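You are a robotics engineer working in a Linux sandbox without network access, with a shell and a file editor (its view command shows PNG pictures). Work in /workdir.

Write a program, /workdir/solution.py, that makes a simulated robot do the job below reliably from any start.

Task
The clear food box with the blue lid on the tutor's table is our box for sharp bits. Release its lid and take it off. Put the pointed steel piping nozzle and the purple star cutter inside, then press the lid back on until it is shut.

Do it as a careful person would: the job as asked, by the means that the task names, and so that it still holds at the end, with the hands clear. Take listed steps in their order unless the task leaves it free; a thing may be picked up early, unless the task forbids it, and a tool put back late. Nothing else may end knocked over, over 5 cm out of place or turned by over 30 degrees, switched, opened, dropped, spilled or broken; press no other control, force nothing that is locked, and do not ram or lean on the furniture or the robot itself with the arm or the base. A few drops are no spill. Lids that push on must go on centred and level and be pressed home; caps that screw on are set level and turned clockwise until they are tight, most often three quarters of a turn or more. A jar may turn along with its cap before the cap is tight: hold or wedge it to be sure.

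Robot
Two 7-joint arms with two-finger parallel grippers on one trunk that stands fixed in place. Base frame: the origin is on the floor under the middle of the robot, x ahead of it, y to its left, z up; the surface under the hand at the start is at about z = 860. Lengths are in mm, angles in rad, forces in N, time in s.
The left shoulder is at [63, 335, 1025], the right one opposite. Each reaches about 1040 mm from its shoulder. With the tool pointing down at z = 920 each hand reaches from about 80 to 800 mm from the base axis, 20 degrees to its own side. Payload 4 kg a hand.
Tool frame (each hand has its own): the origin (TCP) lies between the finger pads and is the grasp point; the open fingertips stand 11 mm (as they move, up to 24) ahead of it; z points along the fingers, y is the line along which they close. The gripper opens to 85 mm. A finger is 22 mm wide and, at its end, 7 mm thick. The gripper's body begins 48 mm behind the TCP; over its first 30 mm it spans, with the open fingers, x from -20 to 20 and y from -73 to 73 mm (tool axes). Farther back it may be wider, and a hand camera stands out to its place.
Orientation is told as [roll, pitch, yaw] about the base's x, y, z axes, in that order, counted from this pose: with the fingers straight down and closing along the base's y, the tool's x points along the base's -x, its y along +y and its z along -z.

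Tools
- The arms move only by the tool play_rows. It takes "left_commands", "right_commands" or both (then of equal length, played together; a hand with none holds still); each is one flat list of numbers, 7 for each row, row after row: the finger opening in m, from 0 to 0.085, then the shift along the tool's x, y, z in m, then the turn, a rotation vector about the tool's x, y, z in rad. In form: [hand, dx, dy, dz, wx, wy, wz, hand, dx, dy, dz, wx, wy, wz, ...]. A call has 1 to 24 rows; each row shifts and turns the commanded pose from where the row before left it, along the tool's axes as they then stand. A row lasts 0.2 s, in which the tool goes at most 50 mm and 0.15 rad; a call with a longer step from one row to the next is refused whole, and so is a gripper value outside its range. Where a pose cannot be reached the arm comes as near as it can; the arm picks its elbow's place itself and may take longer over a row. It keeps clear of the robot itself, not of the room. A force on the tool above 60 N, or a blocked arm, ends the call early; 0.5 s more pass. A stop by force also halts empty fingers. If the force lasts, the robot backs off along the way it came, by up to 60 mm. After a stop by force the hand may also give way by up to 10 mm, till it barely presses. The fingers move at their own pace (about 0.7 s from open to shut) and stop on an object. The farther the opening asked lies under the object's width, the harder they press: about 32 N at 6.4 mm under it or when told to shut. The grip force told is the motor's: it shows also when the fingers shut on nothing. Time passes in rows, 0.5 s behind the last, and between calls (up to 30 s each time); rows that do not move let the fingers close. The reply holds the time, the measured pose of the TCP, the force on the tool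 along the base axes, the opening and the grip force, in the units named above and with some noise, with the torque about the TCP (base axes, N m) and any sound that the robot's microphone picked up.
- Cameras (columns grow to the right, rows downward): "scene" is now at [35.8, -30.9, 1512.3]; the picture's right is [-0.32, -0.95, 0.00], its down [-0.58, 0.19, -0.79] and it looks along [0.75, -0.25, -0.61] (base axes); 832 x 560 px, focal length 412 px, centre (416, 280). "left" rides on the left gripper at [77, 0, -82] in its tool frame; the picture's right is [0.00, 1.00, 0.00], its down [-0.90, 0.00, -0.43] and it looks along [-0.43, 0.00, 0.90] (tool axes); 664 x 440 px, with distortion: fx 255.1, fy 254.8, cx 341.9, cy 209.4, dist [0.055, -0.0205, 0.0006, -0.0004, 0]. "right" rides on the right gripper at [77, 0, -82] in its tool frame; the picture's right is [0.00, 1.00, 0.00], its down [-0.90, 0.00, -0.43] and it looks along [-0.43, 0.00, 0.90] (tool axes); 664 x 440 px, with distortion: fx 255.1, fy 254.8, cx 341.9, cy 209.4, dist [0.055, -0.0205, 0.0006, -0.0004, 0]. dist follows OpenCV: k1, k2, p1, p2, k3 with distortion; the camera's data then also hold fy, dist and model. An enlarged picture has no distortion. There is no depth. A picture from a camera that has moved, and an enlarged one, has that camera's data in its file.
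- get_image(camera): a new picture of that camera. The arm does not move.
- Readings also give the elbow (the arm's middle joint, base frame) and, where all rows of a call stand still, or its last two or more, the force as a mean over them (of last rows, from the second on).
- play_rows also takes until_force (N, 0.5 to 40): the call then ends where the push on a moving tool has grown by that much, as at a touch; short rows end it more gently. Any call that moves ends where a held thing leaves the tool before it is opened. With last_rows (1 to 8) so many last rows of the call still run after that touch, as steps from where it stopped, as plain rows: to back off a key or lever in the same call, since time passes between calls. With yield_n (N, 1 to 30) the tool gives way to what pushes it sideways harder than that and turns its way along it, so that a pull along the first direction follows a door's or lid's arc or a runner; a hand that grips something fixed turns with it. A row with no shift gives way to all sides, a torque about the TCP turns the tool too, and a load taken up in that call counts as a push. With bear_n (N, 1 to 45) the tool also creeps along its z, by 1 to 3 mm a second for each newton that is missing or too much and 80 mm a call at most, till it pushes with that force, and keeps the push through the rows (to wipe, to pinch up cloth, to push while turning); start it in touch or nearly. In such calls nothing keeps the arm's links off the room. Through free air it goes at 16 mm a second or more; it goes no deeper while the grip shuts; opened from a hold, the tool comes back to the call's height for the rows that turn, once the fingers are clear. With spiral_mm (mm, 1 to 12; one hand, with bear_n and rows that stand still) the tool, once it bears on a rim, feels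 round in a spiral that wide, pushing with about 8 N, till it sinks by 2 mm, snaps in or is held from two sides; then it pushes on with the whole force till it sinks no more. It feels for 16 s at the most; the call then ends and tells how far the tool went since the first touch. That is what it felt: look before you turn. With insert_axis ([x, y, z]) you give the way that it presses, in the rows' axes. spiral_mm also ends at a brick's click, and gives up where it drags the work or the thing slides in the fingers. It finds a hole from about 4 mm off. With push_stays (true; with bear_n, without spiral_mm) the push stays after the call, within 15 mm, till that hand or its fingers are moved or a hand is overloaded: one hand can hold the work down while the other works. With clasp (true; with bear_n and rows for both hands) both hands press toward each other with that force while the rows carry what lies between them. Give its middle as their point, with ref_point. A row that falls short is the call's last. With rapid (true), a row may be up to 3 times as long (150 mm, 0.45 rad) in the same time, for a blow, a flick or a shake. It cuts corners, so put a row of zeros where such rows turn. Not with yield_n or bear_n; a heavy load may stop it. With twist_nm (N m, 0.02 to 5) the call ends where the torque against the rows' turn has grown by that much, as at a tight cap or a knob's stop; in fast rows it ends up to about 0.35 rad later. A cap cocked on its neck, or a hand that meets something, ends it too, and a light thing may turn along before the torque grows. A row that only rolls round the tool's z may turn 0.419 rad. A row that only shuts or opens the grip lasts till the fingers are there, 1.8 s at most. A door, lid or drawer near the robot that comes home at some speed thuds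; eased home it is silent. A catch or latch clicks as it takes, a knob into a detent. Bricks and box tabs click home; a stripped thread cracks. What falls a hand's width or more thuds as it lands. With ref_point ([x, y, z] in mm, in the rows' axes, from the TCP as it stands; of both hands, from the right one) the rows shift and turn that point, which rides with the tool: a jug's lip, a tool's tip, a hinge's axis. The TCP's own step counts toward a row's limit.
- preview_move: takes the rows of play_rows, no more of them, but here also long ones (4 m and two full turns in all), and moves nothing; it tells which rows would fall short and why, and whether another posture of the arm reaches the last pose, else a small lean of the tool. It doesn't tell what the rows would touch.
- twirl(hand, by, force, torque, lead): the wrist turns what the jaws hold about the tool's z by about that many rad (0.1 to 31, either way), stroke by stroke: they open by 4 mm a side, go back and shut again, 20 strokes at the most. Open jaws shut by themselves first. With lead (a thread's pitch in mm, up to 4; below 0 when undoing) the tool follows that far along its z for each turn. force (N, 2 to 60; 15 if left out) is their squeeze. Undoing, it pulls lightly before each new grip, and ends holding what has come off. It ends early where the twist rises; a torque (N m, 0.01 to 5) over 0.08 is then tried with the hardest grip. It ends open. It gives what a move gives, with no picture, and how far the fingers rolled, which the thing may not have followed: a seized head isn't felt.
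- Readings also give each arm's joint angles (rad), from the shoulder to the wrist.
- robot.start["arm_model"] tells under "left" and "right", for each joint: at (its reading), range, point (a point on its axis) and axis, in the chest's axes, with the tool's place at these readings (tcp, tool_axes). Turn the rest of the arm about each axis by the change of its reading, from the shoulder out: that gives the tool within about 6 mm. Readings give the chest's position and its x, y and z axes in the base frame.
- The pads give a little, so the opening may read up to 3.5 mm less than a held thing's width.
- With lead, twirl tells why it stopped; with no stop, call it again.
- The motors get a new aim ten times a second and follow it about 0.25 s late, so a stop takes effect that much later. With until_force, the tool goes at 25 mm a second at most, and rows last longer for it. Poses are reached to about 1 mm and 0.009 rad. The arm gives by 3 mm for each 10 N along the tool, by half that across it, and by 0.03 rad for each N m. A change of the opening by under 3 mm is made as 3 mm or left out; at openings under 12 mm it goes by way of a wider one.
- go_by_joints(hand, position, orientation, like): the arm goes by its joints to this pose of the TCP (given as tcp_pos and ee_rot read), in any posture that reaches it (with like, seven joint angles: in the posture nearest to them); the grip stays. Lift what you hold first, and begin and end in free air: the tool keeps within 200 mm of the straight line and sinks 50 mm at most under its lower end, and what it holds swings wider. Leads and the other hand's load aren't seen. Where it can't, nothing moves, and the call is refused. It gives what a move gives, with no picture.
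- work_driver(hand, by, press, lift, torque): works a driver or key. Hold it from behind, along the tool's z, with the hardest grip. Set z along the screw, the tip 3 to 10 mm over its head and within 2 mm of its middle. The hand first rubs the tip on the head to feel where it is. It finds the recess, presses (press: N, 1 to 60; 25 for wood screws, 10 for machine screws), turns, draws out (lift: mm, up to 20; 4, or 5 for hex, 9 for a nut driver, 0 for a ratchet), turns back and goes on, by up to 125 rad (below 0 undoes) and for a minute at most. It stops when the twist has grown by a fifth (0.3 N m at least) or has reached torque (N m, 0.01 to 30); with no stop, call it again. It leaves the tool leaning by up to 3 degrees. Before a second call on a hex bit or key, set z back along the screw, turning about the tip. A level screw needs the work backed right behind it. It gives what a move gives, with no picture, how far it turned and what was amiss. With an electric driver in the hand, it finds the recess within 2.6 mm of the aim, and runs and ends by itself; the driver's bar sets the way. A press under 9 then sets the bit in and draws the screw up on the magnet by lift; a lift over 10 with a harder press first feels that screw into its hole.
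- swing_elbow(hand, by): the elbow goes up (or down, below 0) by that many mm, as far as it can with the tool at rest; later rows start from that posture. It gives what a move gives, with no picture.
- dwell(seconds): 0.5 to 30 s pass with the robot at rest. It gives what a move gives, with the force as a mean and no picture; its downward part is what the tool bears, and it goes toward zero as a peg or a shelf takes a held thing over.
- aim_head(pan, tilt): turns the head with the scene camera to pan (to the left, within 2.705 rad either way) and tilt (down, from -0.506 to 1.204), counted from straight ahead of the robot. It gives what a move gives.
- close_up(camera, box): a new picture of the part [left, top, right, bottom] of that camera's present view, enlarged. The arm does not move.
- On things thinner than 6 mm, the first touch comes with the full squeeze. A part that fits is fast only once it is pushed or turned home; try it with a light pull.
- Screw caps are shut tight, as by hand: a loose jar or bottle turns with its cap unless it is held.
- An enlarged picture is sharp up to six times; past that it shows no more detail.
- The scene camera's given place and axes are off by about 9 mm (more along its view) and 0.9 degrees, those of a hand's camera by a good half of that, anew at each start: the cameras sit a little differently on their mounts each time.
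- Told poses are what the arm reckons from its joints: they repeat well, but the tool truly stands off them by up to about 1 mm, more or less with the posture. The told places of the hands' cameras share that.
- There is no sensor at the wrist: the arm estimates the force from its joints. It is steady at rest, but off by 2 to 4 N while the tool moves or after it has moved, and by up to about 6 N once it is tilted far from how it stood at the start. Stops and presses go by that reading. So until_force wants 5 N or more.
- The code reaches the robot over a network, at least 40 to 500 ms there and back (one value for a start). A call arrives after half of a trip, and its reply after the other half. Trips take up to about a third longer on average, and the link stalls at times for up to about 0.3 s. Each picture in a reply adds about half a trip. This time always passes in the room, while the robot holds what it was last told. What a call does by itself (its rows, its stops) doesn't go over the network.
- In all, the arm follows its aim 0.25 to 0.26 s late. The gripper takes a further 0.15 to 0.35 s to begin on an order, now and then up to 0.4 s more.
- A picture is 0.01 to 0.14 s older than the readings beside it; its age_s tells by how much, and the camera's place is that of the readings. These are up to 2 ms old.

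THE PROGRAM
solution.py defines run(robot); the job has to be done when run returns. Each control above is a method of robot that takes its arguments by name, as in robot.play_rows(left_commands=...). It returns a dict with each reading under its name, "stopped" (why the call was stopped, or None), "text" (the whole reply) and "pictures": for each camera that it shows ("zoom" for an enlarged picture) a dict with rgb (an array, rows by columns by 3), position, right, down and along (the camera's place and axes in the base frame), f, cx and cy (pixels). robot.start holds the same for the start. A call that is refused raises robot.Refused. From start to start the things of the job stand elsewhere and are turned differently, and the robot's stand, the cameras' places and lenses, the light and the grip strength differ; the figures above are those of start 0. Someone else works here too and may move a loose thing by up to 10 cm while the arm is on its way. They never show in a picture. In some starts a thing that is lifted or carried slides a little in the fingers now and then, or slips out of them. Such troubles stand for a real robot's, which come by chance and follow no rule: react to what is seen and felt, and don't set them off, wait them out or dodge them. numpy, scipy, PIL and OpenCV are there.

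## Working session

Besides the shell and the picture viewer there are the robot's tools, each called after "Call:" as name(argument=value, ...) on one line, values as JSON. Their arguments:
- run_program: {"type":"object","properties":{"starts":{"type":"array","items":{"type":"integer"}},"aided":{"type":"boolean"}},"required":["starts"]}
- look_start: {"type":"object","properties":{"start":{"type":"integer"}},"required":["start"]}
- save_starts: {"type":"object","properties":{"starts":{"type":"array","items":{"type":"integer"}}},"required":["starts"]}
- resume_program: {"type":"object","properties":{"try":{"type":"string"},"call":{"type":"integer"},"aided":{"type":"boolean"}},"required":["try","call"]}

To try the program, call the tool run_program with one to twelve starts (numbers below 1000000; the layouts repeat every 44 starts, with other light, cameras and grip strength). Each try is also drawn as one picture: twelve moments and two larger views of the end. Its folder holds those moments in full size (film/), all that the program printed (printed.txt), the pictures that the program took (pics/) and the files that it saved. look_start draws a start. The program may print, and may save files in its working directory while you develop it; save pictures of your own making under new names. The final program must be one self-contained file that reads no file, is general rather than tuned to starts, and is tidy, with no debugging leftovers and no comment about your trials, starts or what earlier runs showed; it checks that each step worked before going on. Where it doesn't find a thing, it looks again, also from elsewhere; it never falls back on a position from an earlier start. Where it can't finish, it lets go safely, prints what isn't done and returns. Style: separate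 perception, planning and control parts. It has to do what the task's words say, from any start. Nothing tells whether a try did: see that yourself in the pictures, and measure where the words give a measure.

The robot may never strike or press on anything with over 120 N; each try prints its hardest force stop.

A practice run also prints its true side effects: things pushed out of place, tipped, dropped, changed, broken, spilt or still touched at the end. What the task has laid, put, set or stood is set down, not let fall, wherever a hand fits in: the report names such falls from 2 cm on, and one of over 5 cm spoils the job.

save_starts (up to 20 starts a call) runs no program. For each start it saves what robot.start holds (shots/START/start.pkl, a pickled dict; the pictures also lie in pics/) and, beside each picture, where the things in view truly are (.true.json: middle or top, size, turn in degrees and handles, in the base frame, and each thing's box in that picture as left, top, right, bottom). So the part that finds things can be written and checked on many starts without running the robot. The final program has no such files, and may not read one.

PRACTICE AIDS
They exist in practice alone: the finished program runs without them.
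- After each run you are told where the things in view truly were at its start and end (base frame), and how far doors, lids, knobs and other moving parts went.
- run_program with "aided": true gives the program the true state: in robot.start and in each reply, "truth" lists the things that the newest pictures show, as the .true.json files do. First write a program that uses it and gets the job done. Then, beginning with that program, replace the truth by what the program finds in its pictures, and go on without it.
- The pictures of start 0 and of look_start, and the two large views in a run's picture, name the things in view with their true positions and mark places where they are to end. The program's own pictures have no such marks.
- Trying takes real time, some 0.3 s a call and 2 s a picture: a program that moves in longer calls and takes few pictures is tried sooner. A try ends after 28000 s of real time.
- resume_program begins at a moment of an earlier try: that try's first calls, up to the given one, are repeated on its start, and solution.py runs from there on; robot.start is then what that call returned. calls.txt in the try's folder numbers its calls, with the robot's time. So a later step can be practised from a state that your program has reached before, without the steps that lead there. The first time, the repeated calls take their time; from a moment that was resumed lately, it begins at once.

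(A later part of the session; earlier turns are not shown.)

```bash
cd /workdir; cat src/e_job.py
```

```text
# =====================================================================================
# The job
# =====================================================================================

ATTEMPTS = 30
AHEAD = upright(570, 0, TABLE_Z)  # The search for the table starts here.
DEAD_ENDS = (ValueError, IndexError, cv2.error)  # Raised by a fit or a choice that has nothing to go on.


class Job:
    """Looks at the table, does the step that is due, and repeats that until the box is shut."""

    def __init__(self, robot):
        self.body = Body(robot)
        self.scene = Scene(table=AHEAD)
        self.eyes = Eyes(self.body, self.scene)
        self.tracker = Tracker(self.body, self.eyes, self.scene)
        self.planner = Planner(robot.start, self.body.posture)
        self.begun = []

    def undone(self):
        """What is still to do, in words."""
        steps = [f'the {name} is not in the box' for name in SHARP_BITS if name not in self.scene.boxed]
        return steps + ['the lid is not shut'] * (not self.tracker.lid_shut)

    def work(self):
        for attempt in range(ATTEMPTS):
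            self.begun = []
            try:
                self.stow()
                if self.tracker.unmeasured:
                    self.measure_cameras(OUTLOOKS[attempt % len(OUTLOOKS)])
                self.survey()
                if not self.undone():
                    return
                self.next_step()
            except (Trouble, *DEAD_ENDS) as trouble:
                print(f'Trouble: {trouble}.')
                self.planner.shunned += self.begun[-1:]
                self.let_go()

    def next_step(self):
        """Do what is due, going by how things now stand."""
        scene = self.scene
        loose = [name for name in SHARP_BITS if name not in scene.boxed]
        if self.tracker.lid_shut or loose and lid_is_seated(scene.lid):
            self.open_box()
        elif over_box(scene, scene.lid) and not loose:
            self.press_lid()
        elif not lid_is_parked(scene) or any(lid_covers(scene, name) for name in loose):
            self.park_lid()
        elif loose:
            self.put_in(loose[0])
        else:
            self.put_lid_on()

    # ---------------------------------------------------------------------------------
    # Getting about

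    def travel(self, hand, goal, other_arm=None):
        """Bring the empty hand to a posture."""
        stops = self.planner.way(hand, goal, self.body.openings[hand], self.scene, other_arm)
        if stops is None:
            raise Trouble(f'there is no free way for the {hand} arm')
        for stop in stops:
            now = self.body.posture(hand)
            for posture in np.linspace(now, stop, int(np.abs(stop - now)[:6].max() / 1.2) + 2)[1:]:
                self.body.swing(hand, self.planner.arms[hand].forward(posture[None])[0][0], posture)

    def stow(self, hands=HANDS, other_arm=None):
        """Take the arms out to the sides, clear of the table and of the head's view."""
        for hand in hands:
            if np.abs(self.body.posture(hand) - STOWED).max() > 0.15:
                self.travel(hand, STOWED, other_arm)

    def begin(self, plan, other_arm=None):
        """Go to the first pose of a plan, with the other arm out of the way unless it is at work."""
        if plan is None:
            raise Trouble('no hand has a free route')
        self.begun.append(plan.poses[0])
        if other_arm is None:
            self.stow([other_hand(plan.hand)])
        self.body.jaws(plan.hand, plan.opening)
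        self.travel(plan.hand, plan.postures[0], other_arm)
        return plan

    def approach(self, name, make_plan, leeways=(10,), other_arm=None):
        """Go to a thing and look at it. Returns the plan, set right by what the hand's camera sees.

        Each look, the second from close by, has to agree with the one before within its leeway:
        the thing may be on the move.
        """
        for _ in range(4):
            planned, tipped = getattr(self.scene, name), self.scene.tipped
            plan = self.begin(make_plan(), other_arm)
            poses, self.tracker.icing_rays = plan.poses.copy(), []
            for look, leeway in enumerate(leeways):
                expected = getattr(self.scene, name)
                if look:
                    self.body.move(plan.hand, poses[look], STEADY)
                if not self.tracker.locate(name, self.eyes.look(plan.hand)):
                    raise Trouble(f'the {plan.hand} hand does not see the {name}')
                distance, angle = apart(expected, getattr(self.scene, name))
                if distance > leeway or angle > 0.2 or tipped != self.scene.tipped:
                    self.body.move(plan.hand, plan.poses[0])
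                    break
                poses[:4] = getattr(self.scene, name) @ inverse(planned) @ plan.poses[:4]
            else:
                return replace(plan, poses=poses)
        raise Trouble(f'the {name} does not stay in its place')

    def draw_back(self, plan):
        """Leave a thing the way the hand came to it."""
        for tool, pace in zip(plan.poses[1::-1], (SLOW, STEADY)):
            self.body.move(plan.hand, shift(*plan.slide) @ tool, pace)

    def let_go(self):
        """Set down whatever is held, and draw the hands back from the table."""
        for hand in sorted(HANDS, key=self.body.gap):
            try:
                if self.body.holds(hand):
                    self.body.feel(hand, raised(self.body.tool(hand), -150), SLOW)
                    self.body.jaws(hand, min(self.body.gap(hand) + 8, WIDE_OPEN))
                tool = self.body.tool(hand)
                if tool[2, 3] < TABLE_Z + 110:
                    self.body.move(hand, tool @ shift(z=-65), SLOW)
                    self.body.move(hand, raised(self.body.tool(hand), 30), STEADY)
            except Trouble as trouble:
                print(f'Trouble while letting go: {trouble}.')

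    # ---------------------------------------------------------------------------------
    # Looking

    def look_for_table(self):
        for pan in (0, 0.2, -0.2):
            self.body.call('aim_head', pan=pan, tilt=0.88)
            table = find_table(self.eyes.look('scene'), self.scene.table)
            if table is not None:
                self.scene.table = table
                return
        raise Trouble('the table is not seen')

    def measure_cameras(self, outlook):
        """Find out how each camera sits on its mount, with the shut lid as the mark."""
        self.look_for_table()
        self.survey(('lid',))
        for hand in HANDS:
            if hand in self.tracker.unmeasured:
                self.tracker.measure_hand_camera(hand, self.sight_lid_all_round(hand, outlook))
        self.stow()
        self.tracker.measure_head_camera(self.eyes.lid(self.eyes.look('scene'), LID_SHUT_Z, ANYHOW))
        self.look_for_table()

    def sight_lid_all_round(self, hand, outlook):
        """Look at the shut lid from far and near, with the hand rolled either way."""
        stances = [(150, -1.1), (150, 1.1), (75, 1.1), (75, -1.1)]
        plan = self.planner.views(self.scene, self.scene.lid[:3, 3] + 10 * UP, stances, [hand], outlook)
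        sightings = []
        for tool in self.begin(plan).poses[:len(stances)]:
            self.body.move(hand, tool)
            sightings.append(self.eyes.lid(self.eyes.look(hand), LID_SHUT_Z, ANYHOW))
        return sightings

    def survey(self, names=('lid', 'box', *SHARP_BITS)):
        """Look from the head for everything that matters; what is not seen, the hands look for."""
        scene, view = self.scene, self.eyes.look('scene')
        self.tracker.locate_bystanders(view)
        missing = []
        for name in names:
            covered = name == 'box' and (self.tracker.lid_shut or not lid_is_parked(scene))
            if not (covered or name in scene.boxed or self.tracker.locate(name, view)):
                missing.append(name)
        for name in missing:
            if not lid_covers(scene, name):
                self.search(name)

    def search(self, name):
        """Look for a thing with the hands' cameras: where it was last seen, then all over the table."""
        last = getattr(self.scene, name)
        places = apply(self.scene.table, cuboid([200, 40, -120], [0, 280, -280], [0]))
        looks = [(last[:3, 3], outlook) for outlook in OUTLOOKS[:2] if last is not None]
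        looks += [(place, outlook) for outlook in OUTLOOKS[:2] for place in places]
        if not any(self.look_for(name, place, 190, HANDS, outlook) for place, outlook in looks):
            raise Trouble(f'the {name} is not to be found')

    def look_for(self, name, place, distance, hands, outlook):
        """Point a hand's camera at a place. Returns whether it sees the thing."""
        plan = self.planner.views(self.scene, place, [(distance, 0)], hands, outlook)
        return plan is not None and self.tracker.locate(name, self.eyes.look(self.begin(plan).hand))

    # ---------------------------------------------------------------------------------
    # The lid

    def open_box(self):
        """One hand holds the box down while the other lifts the lid's edge until it lets go."""
        body, planner, scene = self.body, self.planner, self.scene
        if planner.opening(scene) is None:
            self.make_room()
            return
        hold = self.approach('lid', lambda: (planner.opening(scene) or [None])[0], (10, 6))
        holder, lifter = hold.hand, other_hand(hold.hand)
        self.hold_box(hold)
        width, holding_arm = body.gap(holder), planner.arm_balls(holder, body.posture(holder))

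        pinch = self.approach('lid', lambda: planner.pinch(scene, lifter, holding_arm), other_arm=holding_arm)
        self.pinch_lid(pinch)
        lid = self.pop_lid(lifter, pinch.grip)
        if abs(body.gap(holder) - width) > 3:
            raise Trouble('the box has slipped from the hand that holds it')

        # The lid would jam on a box that cannot give way while it is unhooked.
        body.jaws(holder, WIDE_OPEN)
        lifted = self.unhook_lid(lifter, lid, pinch.grip)
        body.grip(holder, width, 6)
        if body.feel(lifter, lifted, SLOW, 10.0):
            raise Trouble('the lid has not come off')

        body.jaws(holder, WIDE_OPEN)
        self.draw_back(hold)
        self.stow([holder], planner.arm_balls(lifter, body.posture(lifter)))
        self.lay_lid_down(lifter, pinch.grip)

    def hold_box(self, plan):
        self.body.move(plan.hand, plan.poses[1], STEADY, exactly=True)
        self.body.move(plan.hand, plan.poses[2], SLOW)
        self.body.grip(plan.hand, 76, 6)

    def pinch_lid(self, plan):
        """Pinch the edge of the lid on the box; deeper in if the lower finger misses the skirt."""
        body, hand, inwards = self.body, plan.hand, (plan.poses[2] @ inverse(plan.grip))[:3, 1]
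        for deeper in (1, 4):
            beside, pinching = shift(*(deeper * inwards)) @ plan.poses[1:3]
            body.move(hand, beside, STEADY, exactly=True)
            body.move(hand, pinching, SLOW)
            body.jaws(hand, 0)
            if abs(body.gap(hand) - 21) < 4:
                return
            body.jaws(hand, 40)
        raise Trouble('the fingers miss the edge of the lid')

    def pop_lid(self, hand, grip):
        """Pull the pinched edge up little by little until the lid pops. Returns where it rests."""
        body = self.body
        shut = body.tool(hand) @ inverse(grip)
        for _ in range(6):
            if self.tracker.lid_shut:
                body.move(hand, raised(body.tool(hand), 2.5), CREEPING)
        if self.tracker.lid_shut:
            raise Trouble('the lid has not let go')
        return raised(shut, LID_RESTING_Z - LID_SHUT_Z)

    def unhook_lid(self, hand, lid, grip):
        """Tip the pinched lid and draw it back from the rim. Returns the pose to lift it to."""
        tipped, drawn_back, lifted = unhooking(lid) @ grip
        self.body.move(hand, tipped, SLOW)
        self.body.move(hand, drawn_back, SLOW)
        return lifted

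    def make_room(self):
        """Set aside a sharp bit that is in the way of the hands that open the box."""
        for names in (['nozzle'], ['star'], SHARP_BITS):
            plans = self.planner.opening(replace(self.scene, **dict.fromkeys(names)))
            if plans:
                hands = np.vstack([swept(plan.poses[None], hand_balls(WIDE_OPEN))[0][0] for plan in plans])
                self.set_aside(min(names, key=lambda name: apart(getattr(self.scene, name), self.scene.box)[0]),
                               keep_free=hands)
                return
        self.slide(self.planner.opening)

    def touch_lid(self, plan):
        self.body.jaws(plan.hand, 0)
        self.body.move(plan.hand, plan.poses[1], STEADY)
        if not self.body.feel(plan.hand, raised(plan.poses[2], -12)):
            raise Trouble('the fingertips do not feel the lid')

    def slide(self, route):
        """Slide the lid or the box over the table, so that a route that is wanted becomes possible."""
        body, scene, closed = self.body, self.scene, over_box(self.scene, self.scene.lid)
        name = 'lid' if not closed and self.planner.slide(scene, 'lid', route) else 'box'
        plan = self.approach('lid' if closed else name, lambda: self.planner.slide(scene, name, route))
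        if name == 'lid':
            self.touch_lid(plan)
            body.drag(plan.hand, plan.slide)
        else:
            self.hold_box(plan)
            body.move(plan.hand, raised(shift(*plan.slide) @ plan.poses[2], 1), SLOW)
            body.jaws(plan.hand, WIDE_OPEN)
        scene.slide(name, plan.slide)
        self.draw_back(plan)

    def prepare_route(self, name):
        """No route takes a thing to the box: lay it down in a better place, or slide the lid or the box."""
        planner = self.planner
        if not planner.halfway(self.scene, name):
            self.slide(lambda scene: planner.to_box(scene, name) or planner.halfway(scene, name))
        elif name == 'lid':
            self.park_lid(near=self.scene.box)
        else:
            self.set_aside(name, near=self.scene.box)

    def take_lid(self, make_plan):
        """Slide one finger under the loose lid's skirt, pinch the edge and lift it."""
        body, parked = self.body, lid_is_parked(self.scene)
        plan = self.approach('lid', make_plan, (10,) if parked else (15, 10))
        hand, under = plan.hand, under_skirt(self.scene.lid, plan.poses[2])
        beside = plan.poses[1] @ inverse(plan.poses[2]) @ under
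        body.move(hand, raised(beside, 2), STEADY, exactly=True)
        body.move(hand, raised(beside, -2), CREEPING)
        body.move(hand, under, CREEPING)
        body.grip(hand, 21, 4)
        lifted = raised(body.tool(hand), 12)
        if not lid_is_parked(self.scene):
            lifted = self.unhook_lid(hand, body.tool(hand) @ inverse(plan.grip), plan.grip)
        body.move(hand, lifted, SLOW)
        return plan

    def park_lid(self, **wishes):
        """Bring the loose lid to a free place on the table."""
        parking = partial(self.planner.aside, name='lid', **wishes)
        if lid_leans(self.scene):
            self.slide(lid_is_parked)
        elif parking(self.scene) is None:
            self.slide(parking)
        else:
            plan = self.take_lid(lambda: parking(self.scene))
            self.lay_lid_down(plan.hand, plan.grip, **wishes)

    def route_from_here(self, route, name, hand, held):
        """A route for a thing as it sits in the fingers, or None."""
        setattr(self.scene, name, self.body.tool(hand) @ inverse(held))
        return route(self.scene, name, [hand], held)

    def lay_lid_down(self, hand, grip, **wishes):
        """Set the lid down level; if it hangs too far for that, with its far edge first."""
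        body, parking = self.body, partial(self.planner.aside, **wishes)
        plan = self.route_from_here(parking, 'lid', hand, self.tracker.lid_in_hand(hand, grip))
        if plan is None:
            body.move(hand, raised(body.tool(hand), 30), STEADY)
            plan = self.route_from_here(parking, 'lid', hand, grip)
            if plan is None:
                raise Trouble('there is no free route for the lid')
            plan.poses[3:5] = raised(plan.poses[3:5], 30)
        self.carry(plan)
        self.release_lid(hand, plan.poses[5], plan.spot)

    def release_lid(self, hand, down, spot):
        """Lower the lid until it touches the table, with the tool at about down, and let go of it."""
        body = self.body
        if not body.feel(hand, raised(down, 12), SLOW, 8.0):
            body.feel(hand, raised(down, -1))
        body.jaws(hand, LID_JAWS, step_of(lid_jaws_shift(body.tool(hand))))
        self.leave_lid(hand, spot)

    def leave_lid(self, hand, spot):
        """Draw the lower finger out from under the lid's skirt."""
        self.scene.lid = spot
        self.body.move(hand, spot @ shift(y=-20, z=1) @ inverse(spot) @ self.body.tool(hand), 2 * CREEPING)
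        self.body.move(hand, self.body.tool(hand) @ shift(z=-75), STEADY)

    def put_lid_on(self):
        """Take a close look at the rim, then fetch the lid and set it on."""
        scene, closing = self.scene, partial(self.planner.to_box, self.scene, 'lid')
        plan = closing()
        if plan is None:
            self.prepare_route('lid')
            return
        rim = scene.box[:3, 3] + RIM_Z * UP
        if not any(self.look_for('box', rim, 100, [hand], outlook)
                   for hand in (plan.hand, other_hand(plan.hand)) for outlook in OUTLOOKS):
            raise Trouble('the open box is not seen')
        plan = self.take_lid(lambda: closing([plan.hand]) or closing())
        held = self.tracker.lid_in_hand(plan.hand, plan.grip)
        if apart(held, plan.grip)[1] > 0.12:
            self.release_lid(plan.hand, raised(self.body.tool(plan.hand), -12), scene.lid)
            raise Trouble('the lid has slid in the fingers')
        brought = self.bring_lid(plan.hand, held)
        if not (brought and self.hook_lid(brought)):
            self.lay_lid_down(plan.hand, plan.grip)
            raise Trouble('the lid has not gone onto the box')

    def bring_lid(self, hand, held):
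        """Carry the lid over the box, by a new route whenever it slides in the fingers.

        Returns the last plan with the grip as it now is, or None if there is no route.
        """
        for _ in range(3):
            plan = self.route_from_here(self.planner.to_box, 'lid', hand, held)
            if plan is None:
                break
            self.carry(plan)
            held = self.tracker.lid_in_hand(hand, held)
            if apart(held, plan.grip)[1] < 0.06:
                return replace(plan, grip=held)
        return None

    def hook_lid(self, plan):
        """Lower the lid's near edge in front of the rim and seat it. Returns whether it went down."""
        body, hand = self.body, plan.hand
        for aside in (0, 2.5, -2.5):
            seat = plan.spot @ shift(x=aside)
            over, hooked = hooking(seat)[:2] @ plan.grip
            body.move(hand, raised(over, -10), SLOW, exactly=True)
            if not body.feel(hand, hooked) or apart(body.tool(hand), hooked)[0] < 3:
                self.seat_lid(hand, seat, plan.grip)
                return True
            body.move(hand, raised(body.tool(hand), 10), SLOW)
        return False

    def seat_lid(self, hand, seat, held):
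        """Push the hooked lid snug, lower its far edge and let go of it."""
        body, stages = self.body, hooking(seat)[1:] @ held
        body.trace(hand, stages[:-1], [CREEPING, 2 * CREEPING, 2 * CREEPING])
        body.feel(hand, stages[-1])
        seat = levelled(body.tool(hand) @ inverse(held), LID_RESTING_Z)
        self.scene.box = levelled(seat, 0)
        body.jaws(hand, LID_JAWS)
        self.leave_lid(hand, seat)

    def press_lid(self):
        """Press the lid's middle with shut fingers until it snaps home."""
        body, scene = self.body, self.scene
        plan = self.approach('lid', lambda: self.planner.press(scene))
        if not lid_is_seated(scene.lid, 0.09):
            self.park_lid()
            return
        self.touch_lid(plan)
        body.press(plan.hand, 34.0)
        self.draw_back(plan)
        if not self.tracker.lid_shut:
            self.open_box()

    # ---------------------------------------------------------------------------------
    # The sharp bits

    def take(self, name, make_plan):
        """Grip a sharp bit from above. Returns the plan that takes it on."""
        body = self.body
        plan = self.approach(name, make_plan, (10, 4))
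        body.move(plan.hand, plan.poses[1], SLOW)
        body.feel(plan.hand, plan.poses[2], SLOW, 8.0)
        body.grip(plan.hand, grips_for(name, self.scene).width, 6)
        return plan

    def carry(self, plan):
        """Lift what the hand holds and bring it over its spot."""
        for tool in plan.poses[3:5]:
            self.body.move(plan.hand, tool, STEADY)
            if not self.body.holds(plan.hand):
                raise Trouble(f'the {plan.hand} hand lost what it held')

    def set_down(self, name, plan, floor):
        """Lower a thing until it touches, let go of it and draw back. Returns False if it touches too soon."""
        body, hand = self.body, plan.hand
        down = raised(plan.poses[5], TABLE_Z + floor - plan.spot[2, 3])
        body.move(hand, plan.poses[4], SLOW, exactly=True)
        if not body.feel(hand, raised(down, 12), SLOW):
            body.feel(hand, raised(down, -1.5))
        if body.tool(hand)[2, 3] - down[2, 3] > 30:
            body.move(hand, plan.poses[4], SLOW)
            return False
        body.jaws(hand, body.gap(hand) + 6)
        body.move(hand, plan.poses[6], SLOW)
        setattr(self.scene, name, levelled(plan.spot, floor))
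        return True

    def set_aside(self, name, **wishes):
        plan = self.take(name, lambda: self.planner.aside(self.scene, name, **wishes))
        self.carry(plan)
        if not self.set_down(name, plan, 0):
            raise Trouble(f'something is in the way under the {name}')

    def put_in(self, name):
        """Put a sharp bit into the box and see that it is there."""
        scene, planner = self.scene, self.planner
        if over_box(scene, getattr(scene, name), 12):
            self.search(name)
            if over_box(scene, getattr(scene, name)):
                scene.boxed |= {name}
                return
        if planner.to_box(scene, name) is None:
            self.prepare_route(name)
            return
        plan = self.take(name, lambda: planner.to_box(scene, name))
        self.bring_into_box(name, plan)
        self.tracker.check_boxed(name, self.eyes.look(plan.hand))

    def bring_into_box(self, name, plan):
        """Carry a sharp bit over the box and set it down there, by a new route if the box has moved."""
        scene = self.scene
        for _ in range(3):
            planned = scene.box
            self.carry(plan)
            if not self.tracker.locate('box', self.eyes.look(plan.hand)):
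                self.tracker.locate('box', self.eyes.look('scene'))
            moved = scene.box @ inverse(planned)
            set_right = replace(plan, poses=moved @ plan.poses, spot=moved @ plan.spot)
            if apart(planned, scene.box)[0] < 10 and self.set_down(name, set_right, BOX_FLOOR_Z):
                return
            plan = self.route_from_here(self.planner.to_box, name, plan.hand, plan.grip)
            if plan is None:
                raise Trouble(f'there is no free route for the {name}')
        raise Trouble(f'the {name} does not go into the box')


def run(robot):
    job = Job(robot)
    job.work()
    undone = job.undone()
    print('Not done: ' + ', '.join(undone) + '.' if undone else 'Done: both sharp bits are in the shut box.')
```

```bash
cd /workdir; cat src/b_perception.py
```

```text
# =====================================================================================
# Perception
# =====================================================================================

class View:
    """A picture without distortion or colour cast, and the pose of its camera."""

    def __init__(self, camera, picture, mount, table):
        self.camera = camera
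        self.f = float(picture['f'])
        self.centre = np.array([picture['cx'], picture['cy']]) - 0.5
        self.rgb = np.asarray(picture['rgb'], np.float32)
        if picture.get('dist') is not None:
            ideal = np.array([[self.f, 0, self.centre[0]], [0, self.f, self.centre[1]], [0, 0, 1]])
            lens = ideal.copy()
            lens[1, 1] = picture.get('fy', self.f)
            maps = cv2.initUndistortRectifyMap(lens, np.array(picture['dist'], float), None, ideal,
                                               self.rgb.shape[1::-1], cv2.CV_32FC1)
            self.rgb = cv2.remap(self.rgb, *maps, cv2.INTER_LINEAR, borderMode=cv2.BORDER_REPLICATE)
        self.size = np.array(self.rgb.shape[1::-1])
        axes = np.column_stack([picture['right'], picture['down'], picture['along']])
        self.told = pose(picture['position'], Rotation.from_matrix(axes).as_matrix())
        self.pose = self.told @ mount
        cast = self.colour_cast(table)
        self.rgb = np.minimum(self.rgb / cast, 255 / cast.max())  # Glare stays white.
        logs = np.log(cv2.GaussianBlur(self.rgb, (0, 0), 0.7) + 15)
        self.red = logs[..., 0] - logs[..., 1]
        self.blue = logs[..., 2] - logs[..., 1]

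    def colour_cast(self, table):
        """The tint of the grey table top."""
        grid = cuboid(np.linspace(-0.7, 0.9, 70) * TABLE_HALF[0],
                      np.linspace(-0.8, 0.8, 120) * TABLE_HALF[1], [0])
        colours = self.sample(self.rgb, apply(table, grid)[None])[0] + 1
        tints = colours / colours[:, 1:2]
        grey = (colours[:, 1] > 70) & (colours.max(1) < 250) & (np.abs(np.log(tints)).max(1) < 0.17)
        return np.median(tints[grey], 0) if grey.sum() > 20 else np.ones(3, np.float32)

    def pixels(self, in_camera):
        return self.centre + self.f * in_camera[..., :2] / np.maximum(in_camera[..., 2:], 1.0)

    def project(self, points):
        return self.pixels(apply(inverse(self.pose), points))

    def shows(self, points):
        pixels = self.project(points)
        return ((pixels >= 0) & (pixels < self.size - 1)).all(-1)

    def ray(self, pixel):
        direction = self.pose[:3, :3] @ np.r_[(pixel - self.centre) / self.f, 1]
        return self.pose[:3, 3], direction / np.linalg.norm(direction)

    def sample(self, image, points):
        pixels = self.project(points).astype(np.float32)
        return cv2.remap(image, pixels[..., 0], pixels[..., 1], cv2.INTER_LINEAR)

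    def mask(self, shape, T):
        """Where a shape at this pose lies in the picture."""
        mask = np.zeros(self.rgb.shape[:2], np.float32)
        for part in shape:
            part = apply(inverse(self.pose) @ T, part)
            if (part[:, 2] > 20).any():
                pixels = np.clip(self.pixels(part[part[:, 2] > 20]), -1e4, 1e4)
                cv2.fillConvexPoly(mask, cv2.convexHull(pixels.round().astype(np.int32)), 1.0)
        return mask


def ramp(values, low, high):
    return np.clip((values - low) / (high - low), 0, 1).astype(np.float32)


def lid_colour(view):
    return ramp(view.blue - view.red, 0.05, 0.14) * ramp(view.red, 0.0, -0.03)


def star_colour(view):
    return (ramp(view.blue, 0.05, 0.18) * ramp(view.red, -0.02, 0.04)
            * ramp(view.blue - view.red, -0.03, 0.04))


def icing_colour(view):
    return (ramp(view.red, 0.04, 0.15) * ramp(view.blue, -0.04, 0.02)
            * ramp(view.red - view.blue, 0.0, 0.06) * ramp(view.rgb[..., 0], 40, 70))


def tan_colour(view):
    return ramp(view.red - view.blue, 0.07, 0.2) * ramp(view.blue, -0.02, -0.06)


def dark_colour(view):
    return ramp(view.rgb.max(-1), 120, 70)


def centroid(image):
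    moments = cv2.moments(image)
    return np.array([moments['m10'], moments['m01']]) / max(moments['m00'], 1e-6)


def plane_grid(half, step):
    xs, ys = (np.arange(-int(h / step), int(h / step) + 1) * step for h in half)
    return np.stack([*np.meshgrid(xs, ys, indexing='ij'), np.zeros((len(xs), len(ys)))], -1)


def patch_scores(view, colour, table, z, outline, bands, step, yaw=0.0):
    """For each place on the table, how well a colour fills an outline at height z and ends there.

    bands are two ranges of distance from the outline: the one to be filled and the one to be free.
    """
    grid = plane_grid(TABLE_HALF + 100, step)
    chart = view.sample(colour, apply(table @ shift(z=z), grid))
    cells = plane_grid([np.hypot(*outline[:2]) + bands[1][1]] * 2, step)
    distance = rounded_distance(apply(turn(z=-yaw), cells), *outline)
    inside, outside = ((distance >= low) & (distance <= high) for low, high in bands)
    kernel = (inside / inside.sum() - outside / outside.sum()).astype(np.float32)
    on_table = rounded_distance(grid, *TABLE_HALF, 0) < 25 - 0.8 * outline[1]
    return on_table * cv2.filter2D(chart, -1, kernel, borderType=cv2.BORDER_CONSTANT)


def peaks(scores, table, step, least, count=1):
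    """The best few places that score at least so much, as poses on the table."""
    grid = plane_grid(TABLE_HALF + 100, step)
    places = []
    while len(places) < count and scores.max() >= least:
        top = grid[scores >= scores.max() - 1e-3]
        place = top[len(top) // 2]
        places.append(table @ shift(*place))
        scores = np.where(np.linalg.norm(grid - place, axis=-1) < 50, 0, scores)
    return places


def find_table(view, guess):
    """The table top, from where it ends against the wooden floor."""
    step = 5.0
    grid = plane_grid(TABLE_HALF + 350, step)
    cells = plane_grid(TABLE_HALF + 60, step)
    distance = rounded_distance(cells, *TABLE_HALF, 0)
    free_edges = cells[..., 0] > 100 - TABLE_HALF[0]
    kernel = (np.sign(distance) * (np.abs(distance) < 50) * free_edges).astype(np.float32)
    floor = ramp(view.red - view.blue, 0.12, 0.3)
    found = []
    for yaw in np.radians(np.arange(-20, 20.1, 0.5)):
        frame = guess @ turn(z=yaw)
        scores = cv2.filter2D(view.sample(floor, apply(frame, grid)), -1, kernel,
                              borderType=cv2.BORDER_CONSTANT) / (kernel > 0).sum()
        found.append((scores.max(), frame @ shift(*grid.reshape(-1, 3)[scores.argmax()])))
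    score, table = max(found, key=lambda entry: entry[0])
    return table if score > 0.25 else None


def find_cake(view, table):
    """The cake, by its black board and the bluish tier on it."""
    board = patch_scores(view, dark_colour(view), table, 12, (122,) * 3, [(-18, -3), (6, 22)], 3.0)
    bluish = ramp(view.blue - view.red, 0.03, 0.1)
    tier = patch_scores(view, bluish, table, 70, (95,) * 3, [(-95, -10), (100, 110)], 3.0)
    samples = partial(outline_samples, view, CAKE_SHAPE[:1], covers=CAKE_SHAPE[1:])
    for rough in peaks(board * ramp(tier, 0, 0.3), table, 3.0, 0.1):
        return fit_outline(view, -view.rgb.mean(-1), samples, rough, ON_A_LEVEL, 20.0).pose
    return None


def find_cookie(view, table):
    scores = patch_scores(view, tan_colour(view), table, 6, (35,) * 3, [(-35, -4), (6, 16)], 2.0)
    return next(iter(peaks(scores, table, 2.0, 0.45)), None)


def off_cake(view, scene):
    if scene.cake is None:
        return np.float32(1)
    return 1 - view.mask(CAKE_SHAPE[1:], scene.cake)


def along_polygon(corners, spacing):
    """Evenly spaced points round a polygon, and the number of the side that each lies on."""
    sides = np.roll(corners, -1, 0) - corners
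    ends = np.r_[0, np.cumsum(np.linalg.norm(sides, axis=1))]
    along = np.arange(spacing / 2, ends[-1], spacing)
    side = np.searchsorted(ends, along) - 1
    return corners[side] + sides[side] * ((along - ends[side]) / np.diff(ends)[side])[:, None], side


def outline_samples(view, shape, T, spacing=2.0, covers=()):
    """Points of a shape that lie on its outline in the picture, and the outline's normals there.

    covers are further parts that only hide some of the outline.
    """
    to_camera = inverse(view.pose) @ T
    hulls = []
    for part in (*shape, *covers):
        pixels = view.pixels(apply(to_camera, part))
        order = cv2.convexHull(pixels.astype(np.float32), returnPoints=False)[:, 0]
        sides = np.roll(pixels[order], -1, 0) - pixels[order]
        normals = sides[:, ::-1] * [1, -1] / (np.linalg.norm(sides, axis=1, keepdims=True) + 1e-9)
        hulls.append((part[order], normals, (pixels[order] * normals).sum(1)))
    all_points, all_normals = [], []
    for corners, normals, _ in hulls[:len(shape)]:
        points, side = along_polygon(corners, spacing)
        just_outside = view.pixels(apply(to_camera, points)) + 0.3 * normals[side]
        free = np.all([(just_outside @ n.T - d).max(1) > 0 for _, n, d in hulls], 0)
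        all_points.append(points[free])
        all_normals.append(normals[side][free])
    return np.vstack(all_points), np.vstack(all_normals)


def profiles(image, pixels, normals, offsets):
    """The image along each normal; not a number outside the picture."""
    grid = (pixels[:, None] + offsets[:, None] * normals[:, None]).astype(np.float32)
    return cv2.remap(image, grid[..., 0], grid[..., 1], cv2.INTER_LINEAR, borderValue=np.nan)


def steepest_fall(image, pixels, normals, reach):
    """How far out along each normal the image falls most steeply, and how steeply."""
    offsets = np.arange(-reach - 1, reach + 1.01, 0.5)
    values = profiles(image, pixels, normals, offsets)
    fall = np.nan_to_num(values[:, :-2] - values[:, 2:])
    peak = fall[:, 1:-1].argmax(1) + 1
    before, top, after = (fall[np.arange(len(peak)), peak + k] for k in (-1, 0, 1))
    fine = np.clip((after - before) / np.maximum(2 * top - before - after, 1e-6), -2, 2)
    return offsets[peak + 1] + 0.25 * fine, top


@dataclass
class Sighting:
    """A shape fitted to a picture: its pose, and the outline points that support it."""
    view: View
    pose: np.ndarray
    points: np.ndarray
    normals: np.ndarray
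    pixels: np.ndarray
    support: float


ON_A_LEVEL = np.array([100, 100, 1e-3, 1e-5, 1e-5, 1.0])
ANYHOW = np.array([100, 100, 20, 0.15, 0.15, 1.0])
UNTURNED = np.array([100, 100, 20, 0.15, 0.15, 1e-5])


def fit_outline(view, image, samples, guess, freedom, reach):
    """Move a thing from a guess, as far as freedom lets it, until its outline lies on the edges.

    samples gives the outline's points and normals for a pose; the image falls along the normals.
    """
    T = guess
    scale = view.f / np.linalg.norm(view.pose[:3, 3] - guess[:3, 3])
    for span in np.maximum(np.array([1, 1, 0.6, 0.35, 0.2, 0, 0]) * reach * scale, max(2.0, 1.5 * scale)):
        points, normals = samples(T)
        to_camera = inverse(view.pose) @ T
        local = apply(to_camera, points)
        pixels, depth = view.pixels(local), np.maximum(local[:, 2:], 1.0)
        offsets, fall = steepest_fall(image, pixels, normals, span)
        edge = fall > max(3.0, 0.3 * np.percentile(fall, 85))
        slope = np.column_stack([normals, -(normals * local[:, :2] / depth).sum(1)])
        slope = slope * view.f / depth @ to_camera[:3, :3]
        jacobian = np.hstack([slope, np.cross(points, slope)])
        strayed, step = step_of(inverse(guess) @ T), np.zeros(6)
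        for width in (span, span / 2, span / 3, span / 4):
            weights = edge / (1 + ((offsets - jacobian @ step) / width) ** 2) ** 2
            step = np.linalg.solve(jacobian.T @ (jacobian * weights[:, None]) + np.diag(freedom ** -2),
                                   jacobian.T @ (weights * offsets) - strayed / freedom ** 2)
        T = T @ nudge(step)
    good = edge & (np.abs(offsets - jacobian @ step) < max(1.0, scale))
    found = pixels + offsets[:, None] * normals
    return Sighting(view, T, points[good], normals[good], found[good], good.mean())


def fit_lid(view, guess, freedom):
    """Glare may pale the lid and the table may look bluish, so the fit is tried in several ways."""
    blueness = cv2.GaussianBlur(np.maximum(view.rgb[..., 2] - view.rgb[..., 0], -3), (0, 0), 0.7)
    pale, deep = (level * np.tanh(blueness / level) for level in (22, 60))
    samples = partial(outline_samples, view, LID_SHAPE, covers=LID_FLAPS)
    roughs = [fit_outline(view, image, samples, guess, freedom, reach).pose
              for image, reach in ((pale, 12.0), (deep, 12.0), (pale, 4.0))]
    return max((fit_outline(view, deep, samples, rough, freedom, 2.0) for rough in roughs),
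               key=lambda sighting: sighting.support)


def on_level(sighting, z):
    """The pose of a sighted lid that is known to lie level, with its skirt z over the table."""
    view = sighting.view
    place = at_height(view.ray(view.project(sighting.pose[:3, 3])), TABLE_Z + z)
    rough = upright(*place, yaw_of(sighting.pose))
    return rough if view.camera == 'scene' else fit_lid(view, rough, ON_A_LEVEL).pose


def spot_lid(view, scene, z):
    """Roughly where the lid is, if its skirt is about z over the table."""
    blue = lid_colour(view) * off_cake(view, scene)
    yaws = np.radians(np.arange(0, 180, 6))
    scores = [patch_scores(view, blue, scene.table, z + 10, (85, 49, 29), [(-49, -3), (6, 26)], 4.0, yaw)
              for yaw in yaws]
    best = np.argmax(np.max(scores, (1, 2)))
    places = peaks(scores[best], scene.table, 4.0, 0.3)
    return places[0] @ upright(0, 0, z, yaws[best]) if places else None


def line_chart(view, frame, half, step):
    """The fine lines in a level plane, as complex numbers with twice their normal's angle.

    Faint lines count as much as strong ones, and dark or coloured things do not count.
    """
    grey = view.rgb.mean(-1)
    plain = (grey > 0.4 * np.percentile(grey, 70)) & (np.abs(view.red - view.blue) < 0.15)
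    plain = cv2.erode(plain.astype(np.float32), np.ones((7, 7)))
    places = apply(frame, plane_grid(half, step))
    scale = view.f / np.linalg.norm(view.pose[:3, 3] - frame[:3, 3])
    lightness = cv2.GaussianBlur(np.log(grey + 15), (0, 0), max(0.7, 0.5 * step * scale))
    along_x, along_y = np.gradient(view.sample(lightness, places), step)
    slope = along_x + 1j * along_y
    return slope ** 2 / (np.abs(slope) ** 2 + 0.006 ** 2) * view.sample(plain, places)


def band_scores(chart, outline, width, step, yaw):
    """For each place, how well lines run along a band inside an outline, and not just outside it."""
    distance = rounded_distance(apply(turn(z=-yaw), plane_grid([92, 92], step)), *outline)
    band = ramp(distance, 1, -0.5) * ramp(distance, -width - 1, -width + 0.5)
    beyond = (distance > 2) & (distance < 6)
    along_x, along_y = np.gradient(distance, step)
    kernel = (along_x + 1j * along_y) ** 2 * (band / band.sum() - 0.5 * beyond / beyond.sum())
    return sum(cv2.matchTemplate(part(chart).astype(np.float32), part(kernel).astype(np.float32), cv2.TM_CCORR)
< truncated lines 321-343 >
...fit_star(view, rough, shape):
    """Turn a shape until it covers the purple blob near a rough pose best, then fit its outline."""
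    around = view.mask([cuboid([-45, 45], [-45, 45], [0, 40])], rough)
    contours = cv2.findContours((star_colour(view) * around > 0.4).astype(np.uint8),
                                cv2.RETR_EXTERNAL, cv2.CHAIN_APPROX_SIMPLE)[0]
    blob = cv2.drawContours(np.zeros_like(around), contours, -1, 1.0, cv2.FILLED)
    middle = at_height(view.ray(centroid(blob)), rough[2, 3] + np.vstack(shape)[:, 2].mean())
    guesses = [upright(*middle[:2], rough[2, 3], yaw) for yaw in np.radians(np.arange(0, 180, 6))]
    guess = min(guesses, key=lambda T: np.abs(view.mask(shape, T) - blob).sum())
    purple = 100 * np.clip(view.blue, 0, 0.35) * ramp(view.red, -0.2, -0.08)
    return fit_outline(view, purple, partial(outline_samples, view, shape, spacing=1.5), guess, ON_A_LEVEL, 4.0)


def spot_icings(view, scene, least, count=1):
    """The rays to what looks most like the pink icing on the nozzle."""
    pink = icing_colour(view) * off_cake(view, scene)
    scores = patch_scores(view, pink, scene.table, 22, (8,) * 3, [(-8, 0), (14, 24)], 2.0)
    return [view.ray(icing_middle(view, place)) for place in peaks(scores, scene.table, 2.0, least, count)]


def icing_middle(view, place):
    """The middle of the icing's outline. Bright light leaves only a trace of its colour."""
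    near, around = (view.mask([cuboid([-half, half], [-half, half], [8, 36])], place) > 0 for half in (18, 30))
    red, blue = (cv2.GaussianBlur(tint, (0, 0), 1) - np.median(tint[around]) for tint in (view.red, view.blue))
    count, patches, facts, _ = cv2.connectedComponentsWithStats(np.uint8(near & (red > 0.04) & (blue > -0.02)))
    if count == 1:
        return view.project(place[:3, 3] + ICING_Z * UP)
    areas = facts[1:, cv2.CC_STAT_AREA]
    outline = cv2.convexHull(cv2.findNonZero(np.uint8(np.r_[False, areas > 0.1 * areas.max()][patches])))
    return centroid(cv2.fillConvexPoly(np.zeros(patches.shape, np.float32), outline, 1.0))


def lying_nozzle(view, icing):
    """The pose of a nozzle on its side: the steel cone runs from the icing where the picture is busy."""
    grey = np.log(view.rgb.mean(-1) + 15)
    scale = view.f / np.linalg.norm(view.pose[:3, 3] - icing)
    busy = np.abs(grey - cv2.GaussianBlur(grey, (0, 0), 4 * scale)) * (1 - icing_colour(view))
    cone = filled((-14, 4), (-8, 8), (10, 10), 1.0)
    under = icing - LYING_ICING_Z * UP
    poses = [upright(*under, yaw) @ shift(x=-LYING_ICING_X) for yaw in np.radians(np.arange(0, 360, 4))]
    scores = np.array([view.sample(busy, apply(T, cone)[None]).mean() for T in poses])
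    weights = np.maximum(scores - 0.7 * scores.max(), 0) * [T[:3, 0] @ poses[scores.argmax()][:3, 0] > 0.6
                                                            for T in poses]
    x, y, _ = weights @ np.array(poses)[:, :3, 0]
    return upright(*under, np.arctan2(y, x)) @ shift(x=-LYING_ICING_X)


def at_height(ray, z):
    origin, direction = ray
    return origin + direction * (z - origin[2]) / direction[2]


def meeting_point(rays):
    """The point nearest to all rays, and how far it lies from the farthest."""
    across = [np.eye(3) - np.outer(direction, direction) for _, direction in rays]
    point = np.linalg.lstsq(sum(across), sum(a @ ray[0] for a, ray in zip(across, rays)), rcond=None)[0]
    return point, max(np.linalg.norm(a @ (point - ray[0])) for a, ray in zip(across, rays))


def solve_mount(sightings, lid, lid_spread, mount_spread, pixel_spread=1.0):
    """How a camera truly sits on its mount, from its sightings of the shut lid.

    Returns the mount's correction, the lid's pose and the misfit in pixels.
    """
    spread = np.r_[mount_spread, lid_spread, np.tile([0.3] * 3 + [0.002] * 3, len(sightings))]

    def unpack(values):
        values = values * spread
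        return nudge(values[:6]), lid @ upright(*values[6:8], 0, values[8]), values[9:].reshape(-1, 6)

    def misfits(values, wobbly=True):
        mount, lid_pose, wobbles = unpack(values)
        errors = []
        for sighting, wobble in zip(sightings, wobbles):
            same_way = sighting.pose[:3, 0] @ lid[:3, 0] > 0
            camera = sighting.view.told @ mount @ nudge(wobble * wobbly)
            local = apply(inverse(camera) @ lid_pose @ turn(z=0 if same_way else np.pi), sighting.points)
            errors.append(((sighting.view.pixels(local) - sighting.pixels) * sighting.normals).sum(1))
        return np.concatenate(errors)

    best = least_squares(lambda values: np.r_[misfits(values) / pixel_spread, values], np.zeros(len(spread))).x
    return *unpack(best)[:2], np.sqrt(np.mean(misfits(best, wobbly=False) ** 2))


class Eyes:
    """Takes pictures and finds the things in them: roughly in a wide one, then in an enlarged one."""

    def __init__(self, body, scene):
        self.body, self.scene = body, scene
        self.mounts = {camera: np.eye(4) for camera in ('scene', *HANDS)}

    def look(self, camera):
        picture = self.body.call('get_image', camera=camera)['pictures'][camera]
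        return View(camera, picture, self.mounts[camera], self.scene.table)

    def enlarge(self, view, T, half_sizes):
        """A close-up of a block around a pose."""
        pixels = view.project(apply(T, cuboid(*[(-half, half) for half in half_sizes])))
        low, high = pixels.min(0), pixels.max(0)
        half = view.size * np.clip(((high - low) / view.size).max() / 2, 1 / 12, 1 / 2)
        if half[0] > 0.4 * view.size[0]:
            return view
        middle = np.clip((low + high) / 2, half, view.size - half)
        box = [int(round(edge)) for edge in (*(middle - half), *(middle + half))]
        picture = self.body.call('close_up', camera=view.camera, box=box)['pictures']['zoom']
        return View(view.camera, picture, self.mounts[view.camera], self.scene.table)

    def lid(self, view, z, freedom):
        """A sighting of the lid, whose skirt is about z over the table, or None."""
        guesses = [T for T in (self.scene.lid, spot_lid(view, self.scene, z)) if T is not None]
        if not guesses:
            return None
        blue = lid_colour(view) * off_cake(view, self.scene) + 0.05
        rough = max((fit_lid(view, guess, freedom) for guess in guesses),
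                    key=lambda fit: fit.support * (blue * view.mask(LID_SHAPE, fit.pose)).sum()).pose
        sighting = fit_lid(self.enlarge(view, raised(rough, 5), (105, 65, 15)), rough, freedom)
        plausible = -25 < sighting.pose[2, 3] - TABLE_Z < 110 and tilt_of(sighting.pose) < 0.9
        return sighting if plausible and sighting.support > 0.5 else None

    def box(self, view, last):
        """The pose of the open box, where it last was unless it shows better nearby, or None."""
        around = self.enlarge(view, raised(last, RIM_Z), (200, 170, 0))
        here, here_score = spot_box(around, last, 6, 0.06, 1.0)
        there, there_score = spot_box(around, last, 120, 0.7, 1.0)
        if there_score > max(0.29, 1.2 * here_score):
            here = there
        elif here_score < 0.22:
            return None
        return spot_box(self.enlarge(view, raised(here, RIM_Z), (94, 58, 0)), here, 3, 0.035, 0.25)[0]

    def star(self, view, ground_along):
        """The pose of the star and whether it is tipped, or None. ground_along tells what it rests on."""
        for rough in spot_stars(view, self.scene, 0.03, 3):
            near = self.enlarge(view, raised(rough, 20), (45, 45, 20))
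            for place in spot_stars(near, self.scene, 0.08):
                ray = near.ray(near.project(place[:3, 3] + STAR_HEIGHT / 2 * UP))
                ground = TABLE_Z + ground_along(ray)
                place = upright(*at_height(ray, ground + STAR_HEIGHT / 2)[:2], ground)
                flat, tipped = (fit_star(near, place, shape) for shape in (STAR_SHAPE, TIPPED_STAR_SHAPE))
                best = max(flat, tipped, key=lambda sighting: sighting.support)
                if best.support > 0.4:
                    return best.pose, best is tipped
        return None

    def icing(self, view):
        """A close-up of the nozzle and the ray to its icing, or None."""
        doubtful = None
        for rough in spot_icings(view, self.scene, 0.05, 3):
            near = self.enlarge(view, pose(at_height(rough, TABLE_Z + 22)), (42, 42, 10))
            for ray in spot_icings(near, self.scene, 0.55):
                return near, ray
            for ray in spot_icings(near, self.scene, 0.33):
                doubtful = doubtful or (near, ray)
        return doubtful


class Tracker:
    """Keeps the scene up to date from what is seen and heard."""

    def __init__(self, body, eyes, scene):
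        self.body, self.eyes, self.scene = body, eyes, scene
        self.unmeasured = [*HANDS, 'scene']
        self.icing_rays = []

    @property
    def lid_shut(self):
        """The lid starts shut; it pops whenever it lets go and snaps whenever it shuts."""
        return [sound for sound in ['snap', *self.body.sounds] if sound in ('pop', 'snap')][-1] == 'snap'

    def measure_hand_camera(self, hand, sightings):
        """Set a hand's camera right, and with it the lid's pose, from several sightings of the shut lid."""
        if None in sightings:
            raise Trouble(f'the {hand} hand does not see the lid')
        guess = levelled(sightings[-1].pose, LID_SHUT_Z)
        mount, lid, misfit = solve_mount(sightings, guess, [30, 30, 0.2], [6, 6, 8] + [0.01] * 3)
        if misfit > 3:
            raise Trouble(f'the views of the {hand} hand do not agree')
        self.eyes.mounts[hand] = mount
        self.scene.lid, self.scene.box = lid, levelled(lid, 0)
        self.unmeasured.remove(hand)

    def measure_head_camera(self, sighting):
        """Set the head's camera right, so that it sees the shut lid where the hands do."""
        if sighting is not None:
            self.eyes.mounts['scene'] = solve_mount([sighting], self.scene.lid, [0.3, 0.3, 0.003],
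                                                    [7, 7, 11] + [0.01] * 3, 15.0)[0]
        self.unmeasured.remove('scene')

    def locate_bystanders(self, view):
        """Note the things that have no part in the job and are to be kept clear of."""
        for name, finder in [('cake', find_cake), ('cookie', find_cookie)]:
            found = finder(view, self.scene.table)
            if found is not None:
                setattr(self.scene, name, found)

    def locate(self, name, view):
        """Look for a thing in a picture and note its pose. Returns whether it was seen."""
        finders = dict(lid=self.lid_pose, box=self.box_pose, star=self.star_pose, nozzle=self.nozzle_pose)
        found = finders[name](view)
        if found is None:
            return False
        last = getattr(self.scene, name)
        if last is not None and name != 'nozzle':
            flat_star = name == 'star' and name not in self.scene.tipped
            found = turned_like(found, last, 5 if flat_star else 2)
        if name == 'box':
            for bit in self.scene.boxed:
                setattr(self.scene, bit, found @ inverse(last) @ getattr(self.scene, bit))
        setattr(self.scene, name, found)
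        if name == 'lid' and (self.lid_shut or lid_is_seated(found)):
            self.scene.box = levelled(found, 0)
        return True

    def check_boxed(self, name, view):
        """Count a sharp bit as boxed if a hand's look from above shows it on the box's floor."""
        self.scene.boxed |= {name}
        self.icing_rays = []
        self.locate('box', view)
        if not (self.locate(name, view) and over_box(self.scene, getattr(self.scene, name), 5)):
            self.scene.boxed -= {name}

    def lid_pose(self, view):
        """A lid that is shut, or lies on the table, is level at a known height; else it may lie anyhow."""
        if self.lid_shut:
            trusted = view.camera in HANDS and not self.unmeasured
            sighting = self.eyes.lid(view, LID_SHUT_Z, ON_A_LEVEL if trusted else ANYHOW)
            return sighting and on_level(sighting, LID_SHUT_Z)
        sighting = self.eyes.lid(view, np.clip(self.scene.lid[2, 3] - TABLE_Z, 20, 50), ANYHOW)
        if sighting and lid_is_parked(replace(self.scene, lid=sighting.pose)):
            return on_level(sighting, LID_PARKED_Z)
        return sighting and sighting.pose

    def box_pose(self, view):
        """The head sees the clear box less well than the hands; it only tells if the box was moved."""
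        found = self.eyes.box(view, self.scene.box)
        if found is not None and view.camera == 'scene':
            distance, angle = apart(found, self.scene.box)
            return self.scene.box if distance < 8 and angle < 0.1 else found
        return found

    def ground_along(self, name, ray):
        """How high over the table the ground is on which a sharp bit is seen along a ray."""
        on_lid = LID_PARKED_Z + LID_DISH_Z
        if lid_is_parked(self.scene) and over_lid(self.scene, pose(at_height(ray, TABLE_Z + on_lid + 10)), -4):
            return on_lid
        return BOX_FLOOR_Z * (name in self.scene.boxed)

    def star_pose(self, view):
        seen = self.eyes.star(view, partial(self.ground_along, 'star'))
        if seen is None:
            return None
        self.note_tipped('star', seen[1])
        return seen[0]

    def note_tipped(self, name, tipped):
        self.scene.tipped = self.scene.tipped | {name} if tipped else self.scene.tipped - {name}

    def nozzle_pose(self, view):
        """Two looks from one hand tell the icing's height, and so whether the nozzle stands or lies."""
        seen = self.eyes.icing(view)
        if seen is None:
            return None
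        near, ray = seen
        floor = TABLE_Z + self.ground_along('nozzle', ray)
        self.icing_rays = [*self.icing_rays, ray][-2:] if view.camera in HANDS else []
        if len(self.icing_rays) == 2:
            icing, miss = meeting_point(self.icing_rays)
            if miss < 2.5 and 0 < icing[2] - floor < ICING_Z + 10:
                self.note_tipped('nozzle', icing[2] - floor < (ICING_Z + LYING_ICING_Z) / 2)
        if 'nozzle' in self.scene.tipped:
            return lying_nozzle(near, at_height(ray, floor + LYING_ICING_Z))
        return upright(*at_height(ray, floor + ICING_Z)[:2], floor)

    def lid_in_hand(self, hand, grip):
        """The tool's pose in the frame of the lid that it holds. Glare can feign a slight turn of it."""
        view, guess = self.eyes.look(hand), self.body.tool(hand) @ inverse(grip)
        sighting = fit_lid(view, guess, ANYHOW)
        if abs(yaw_of(inverse(guess) @ sighting.pose)) < 0.055:
            sighting = fit_lid(view, guess, UNTURNED)
        if sighting.support < 0.3:
            raise Trouble('the lid is not seen in the hand')
        return inverse(sighting.pose) @ self.body.tool(hand)
```

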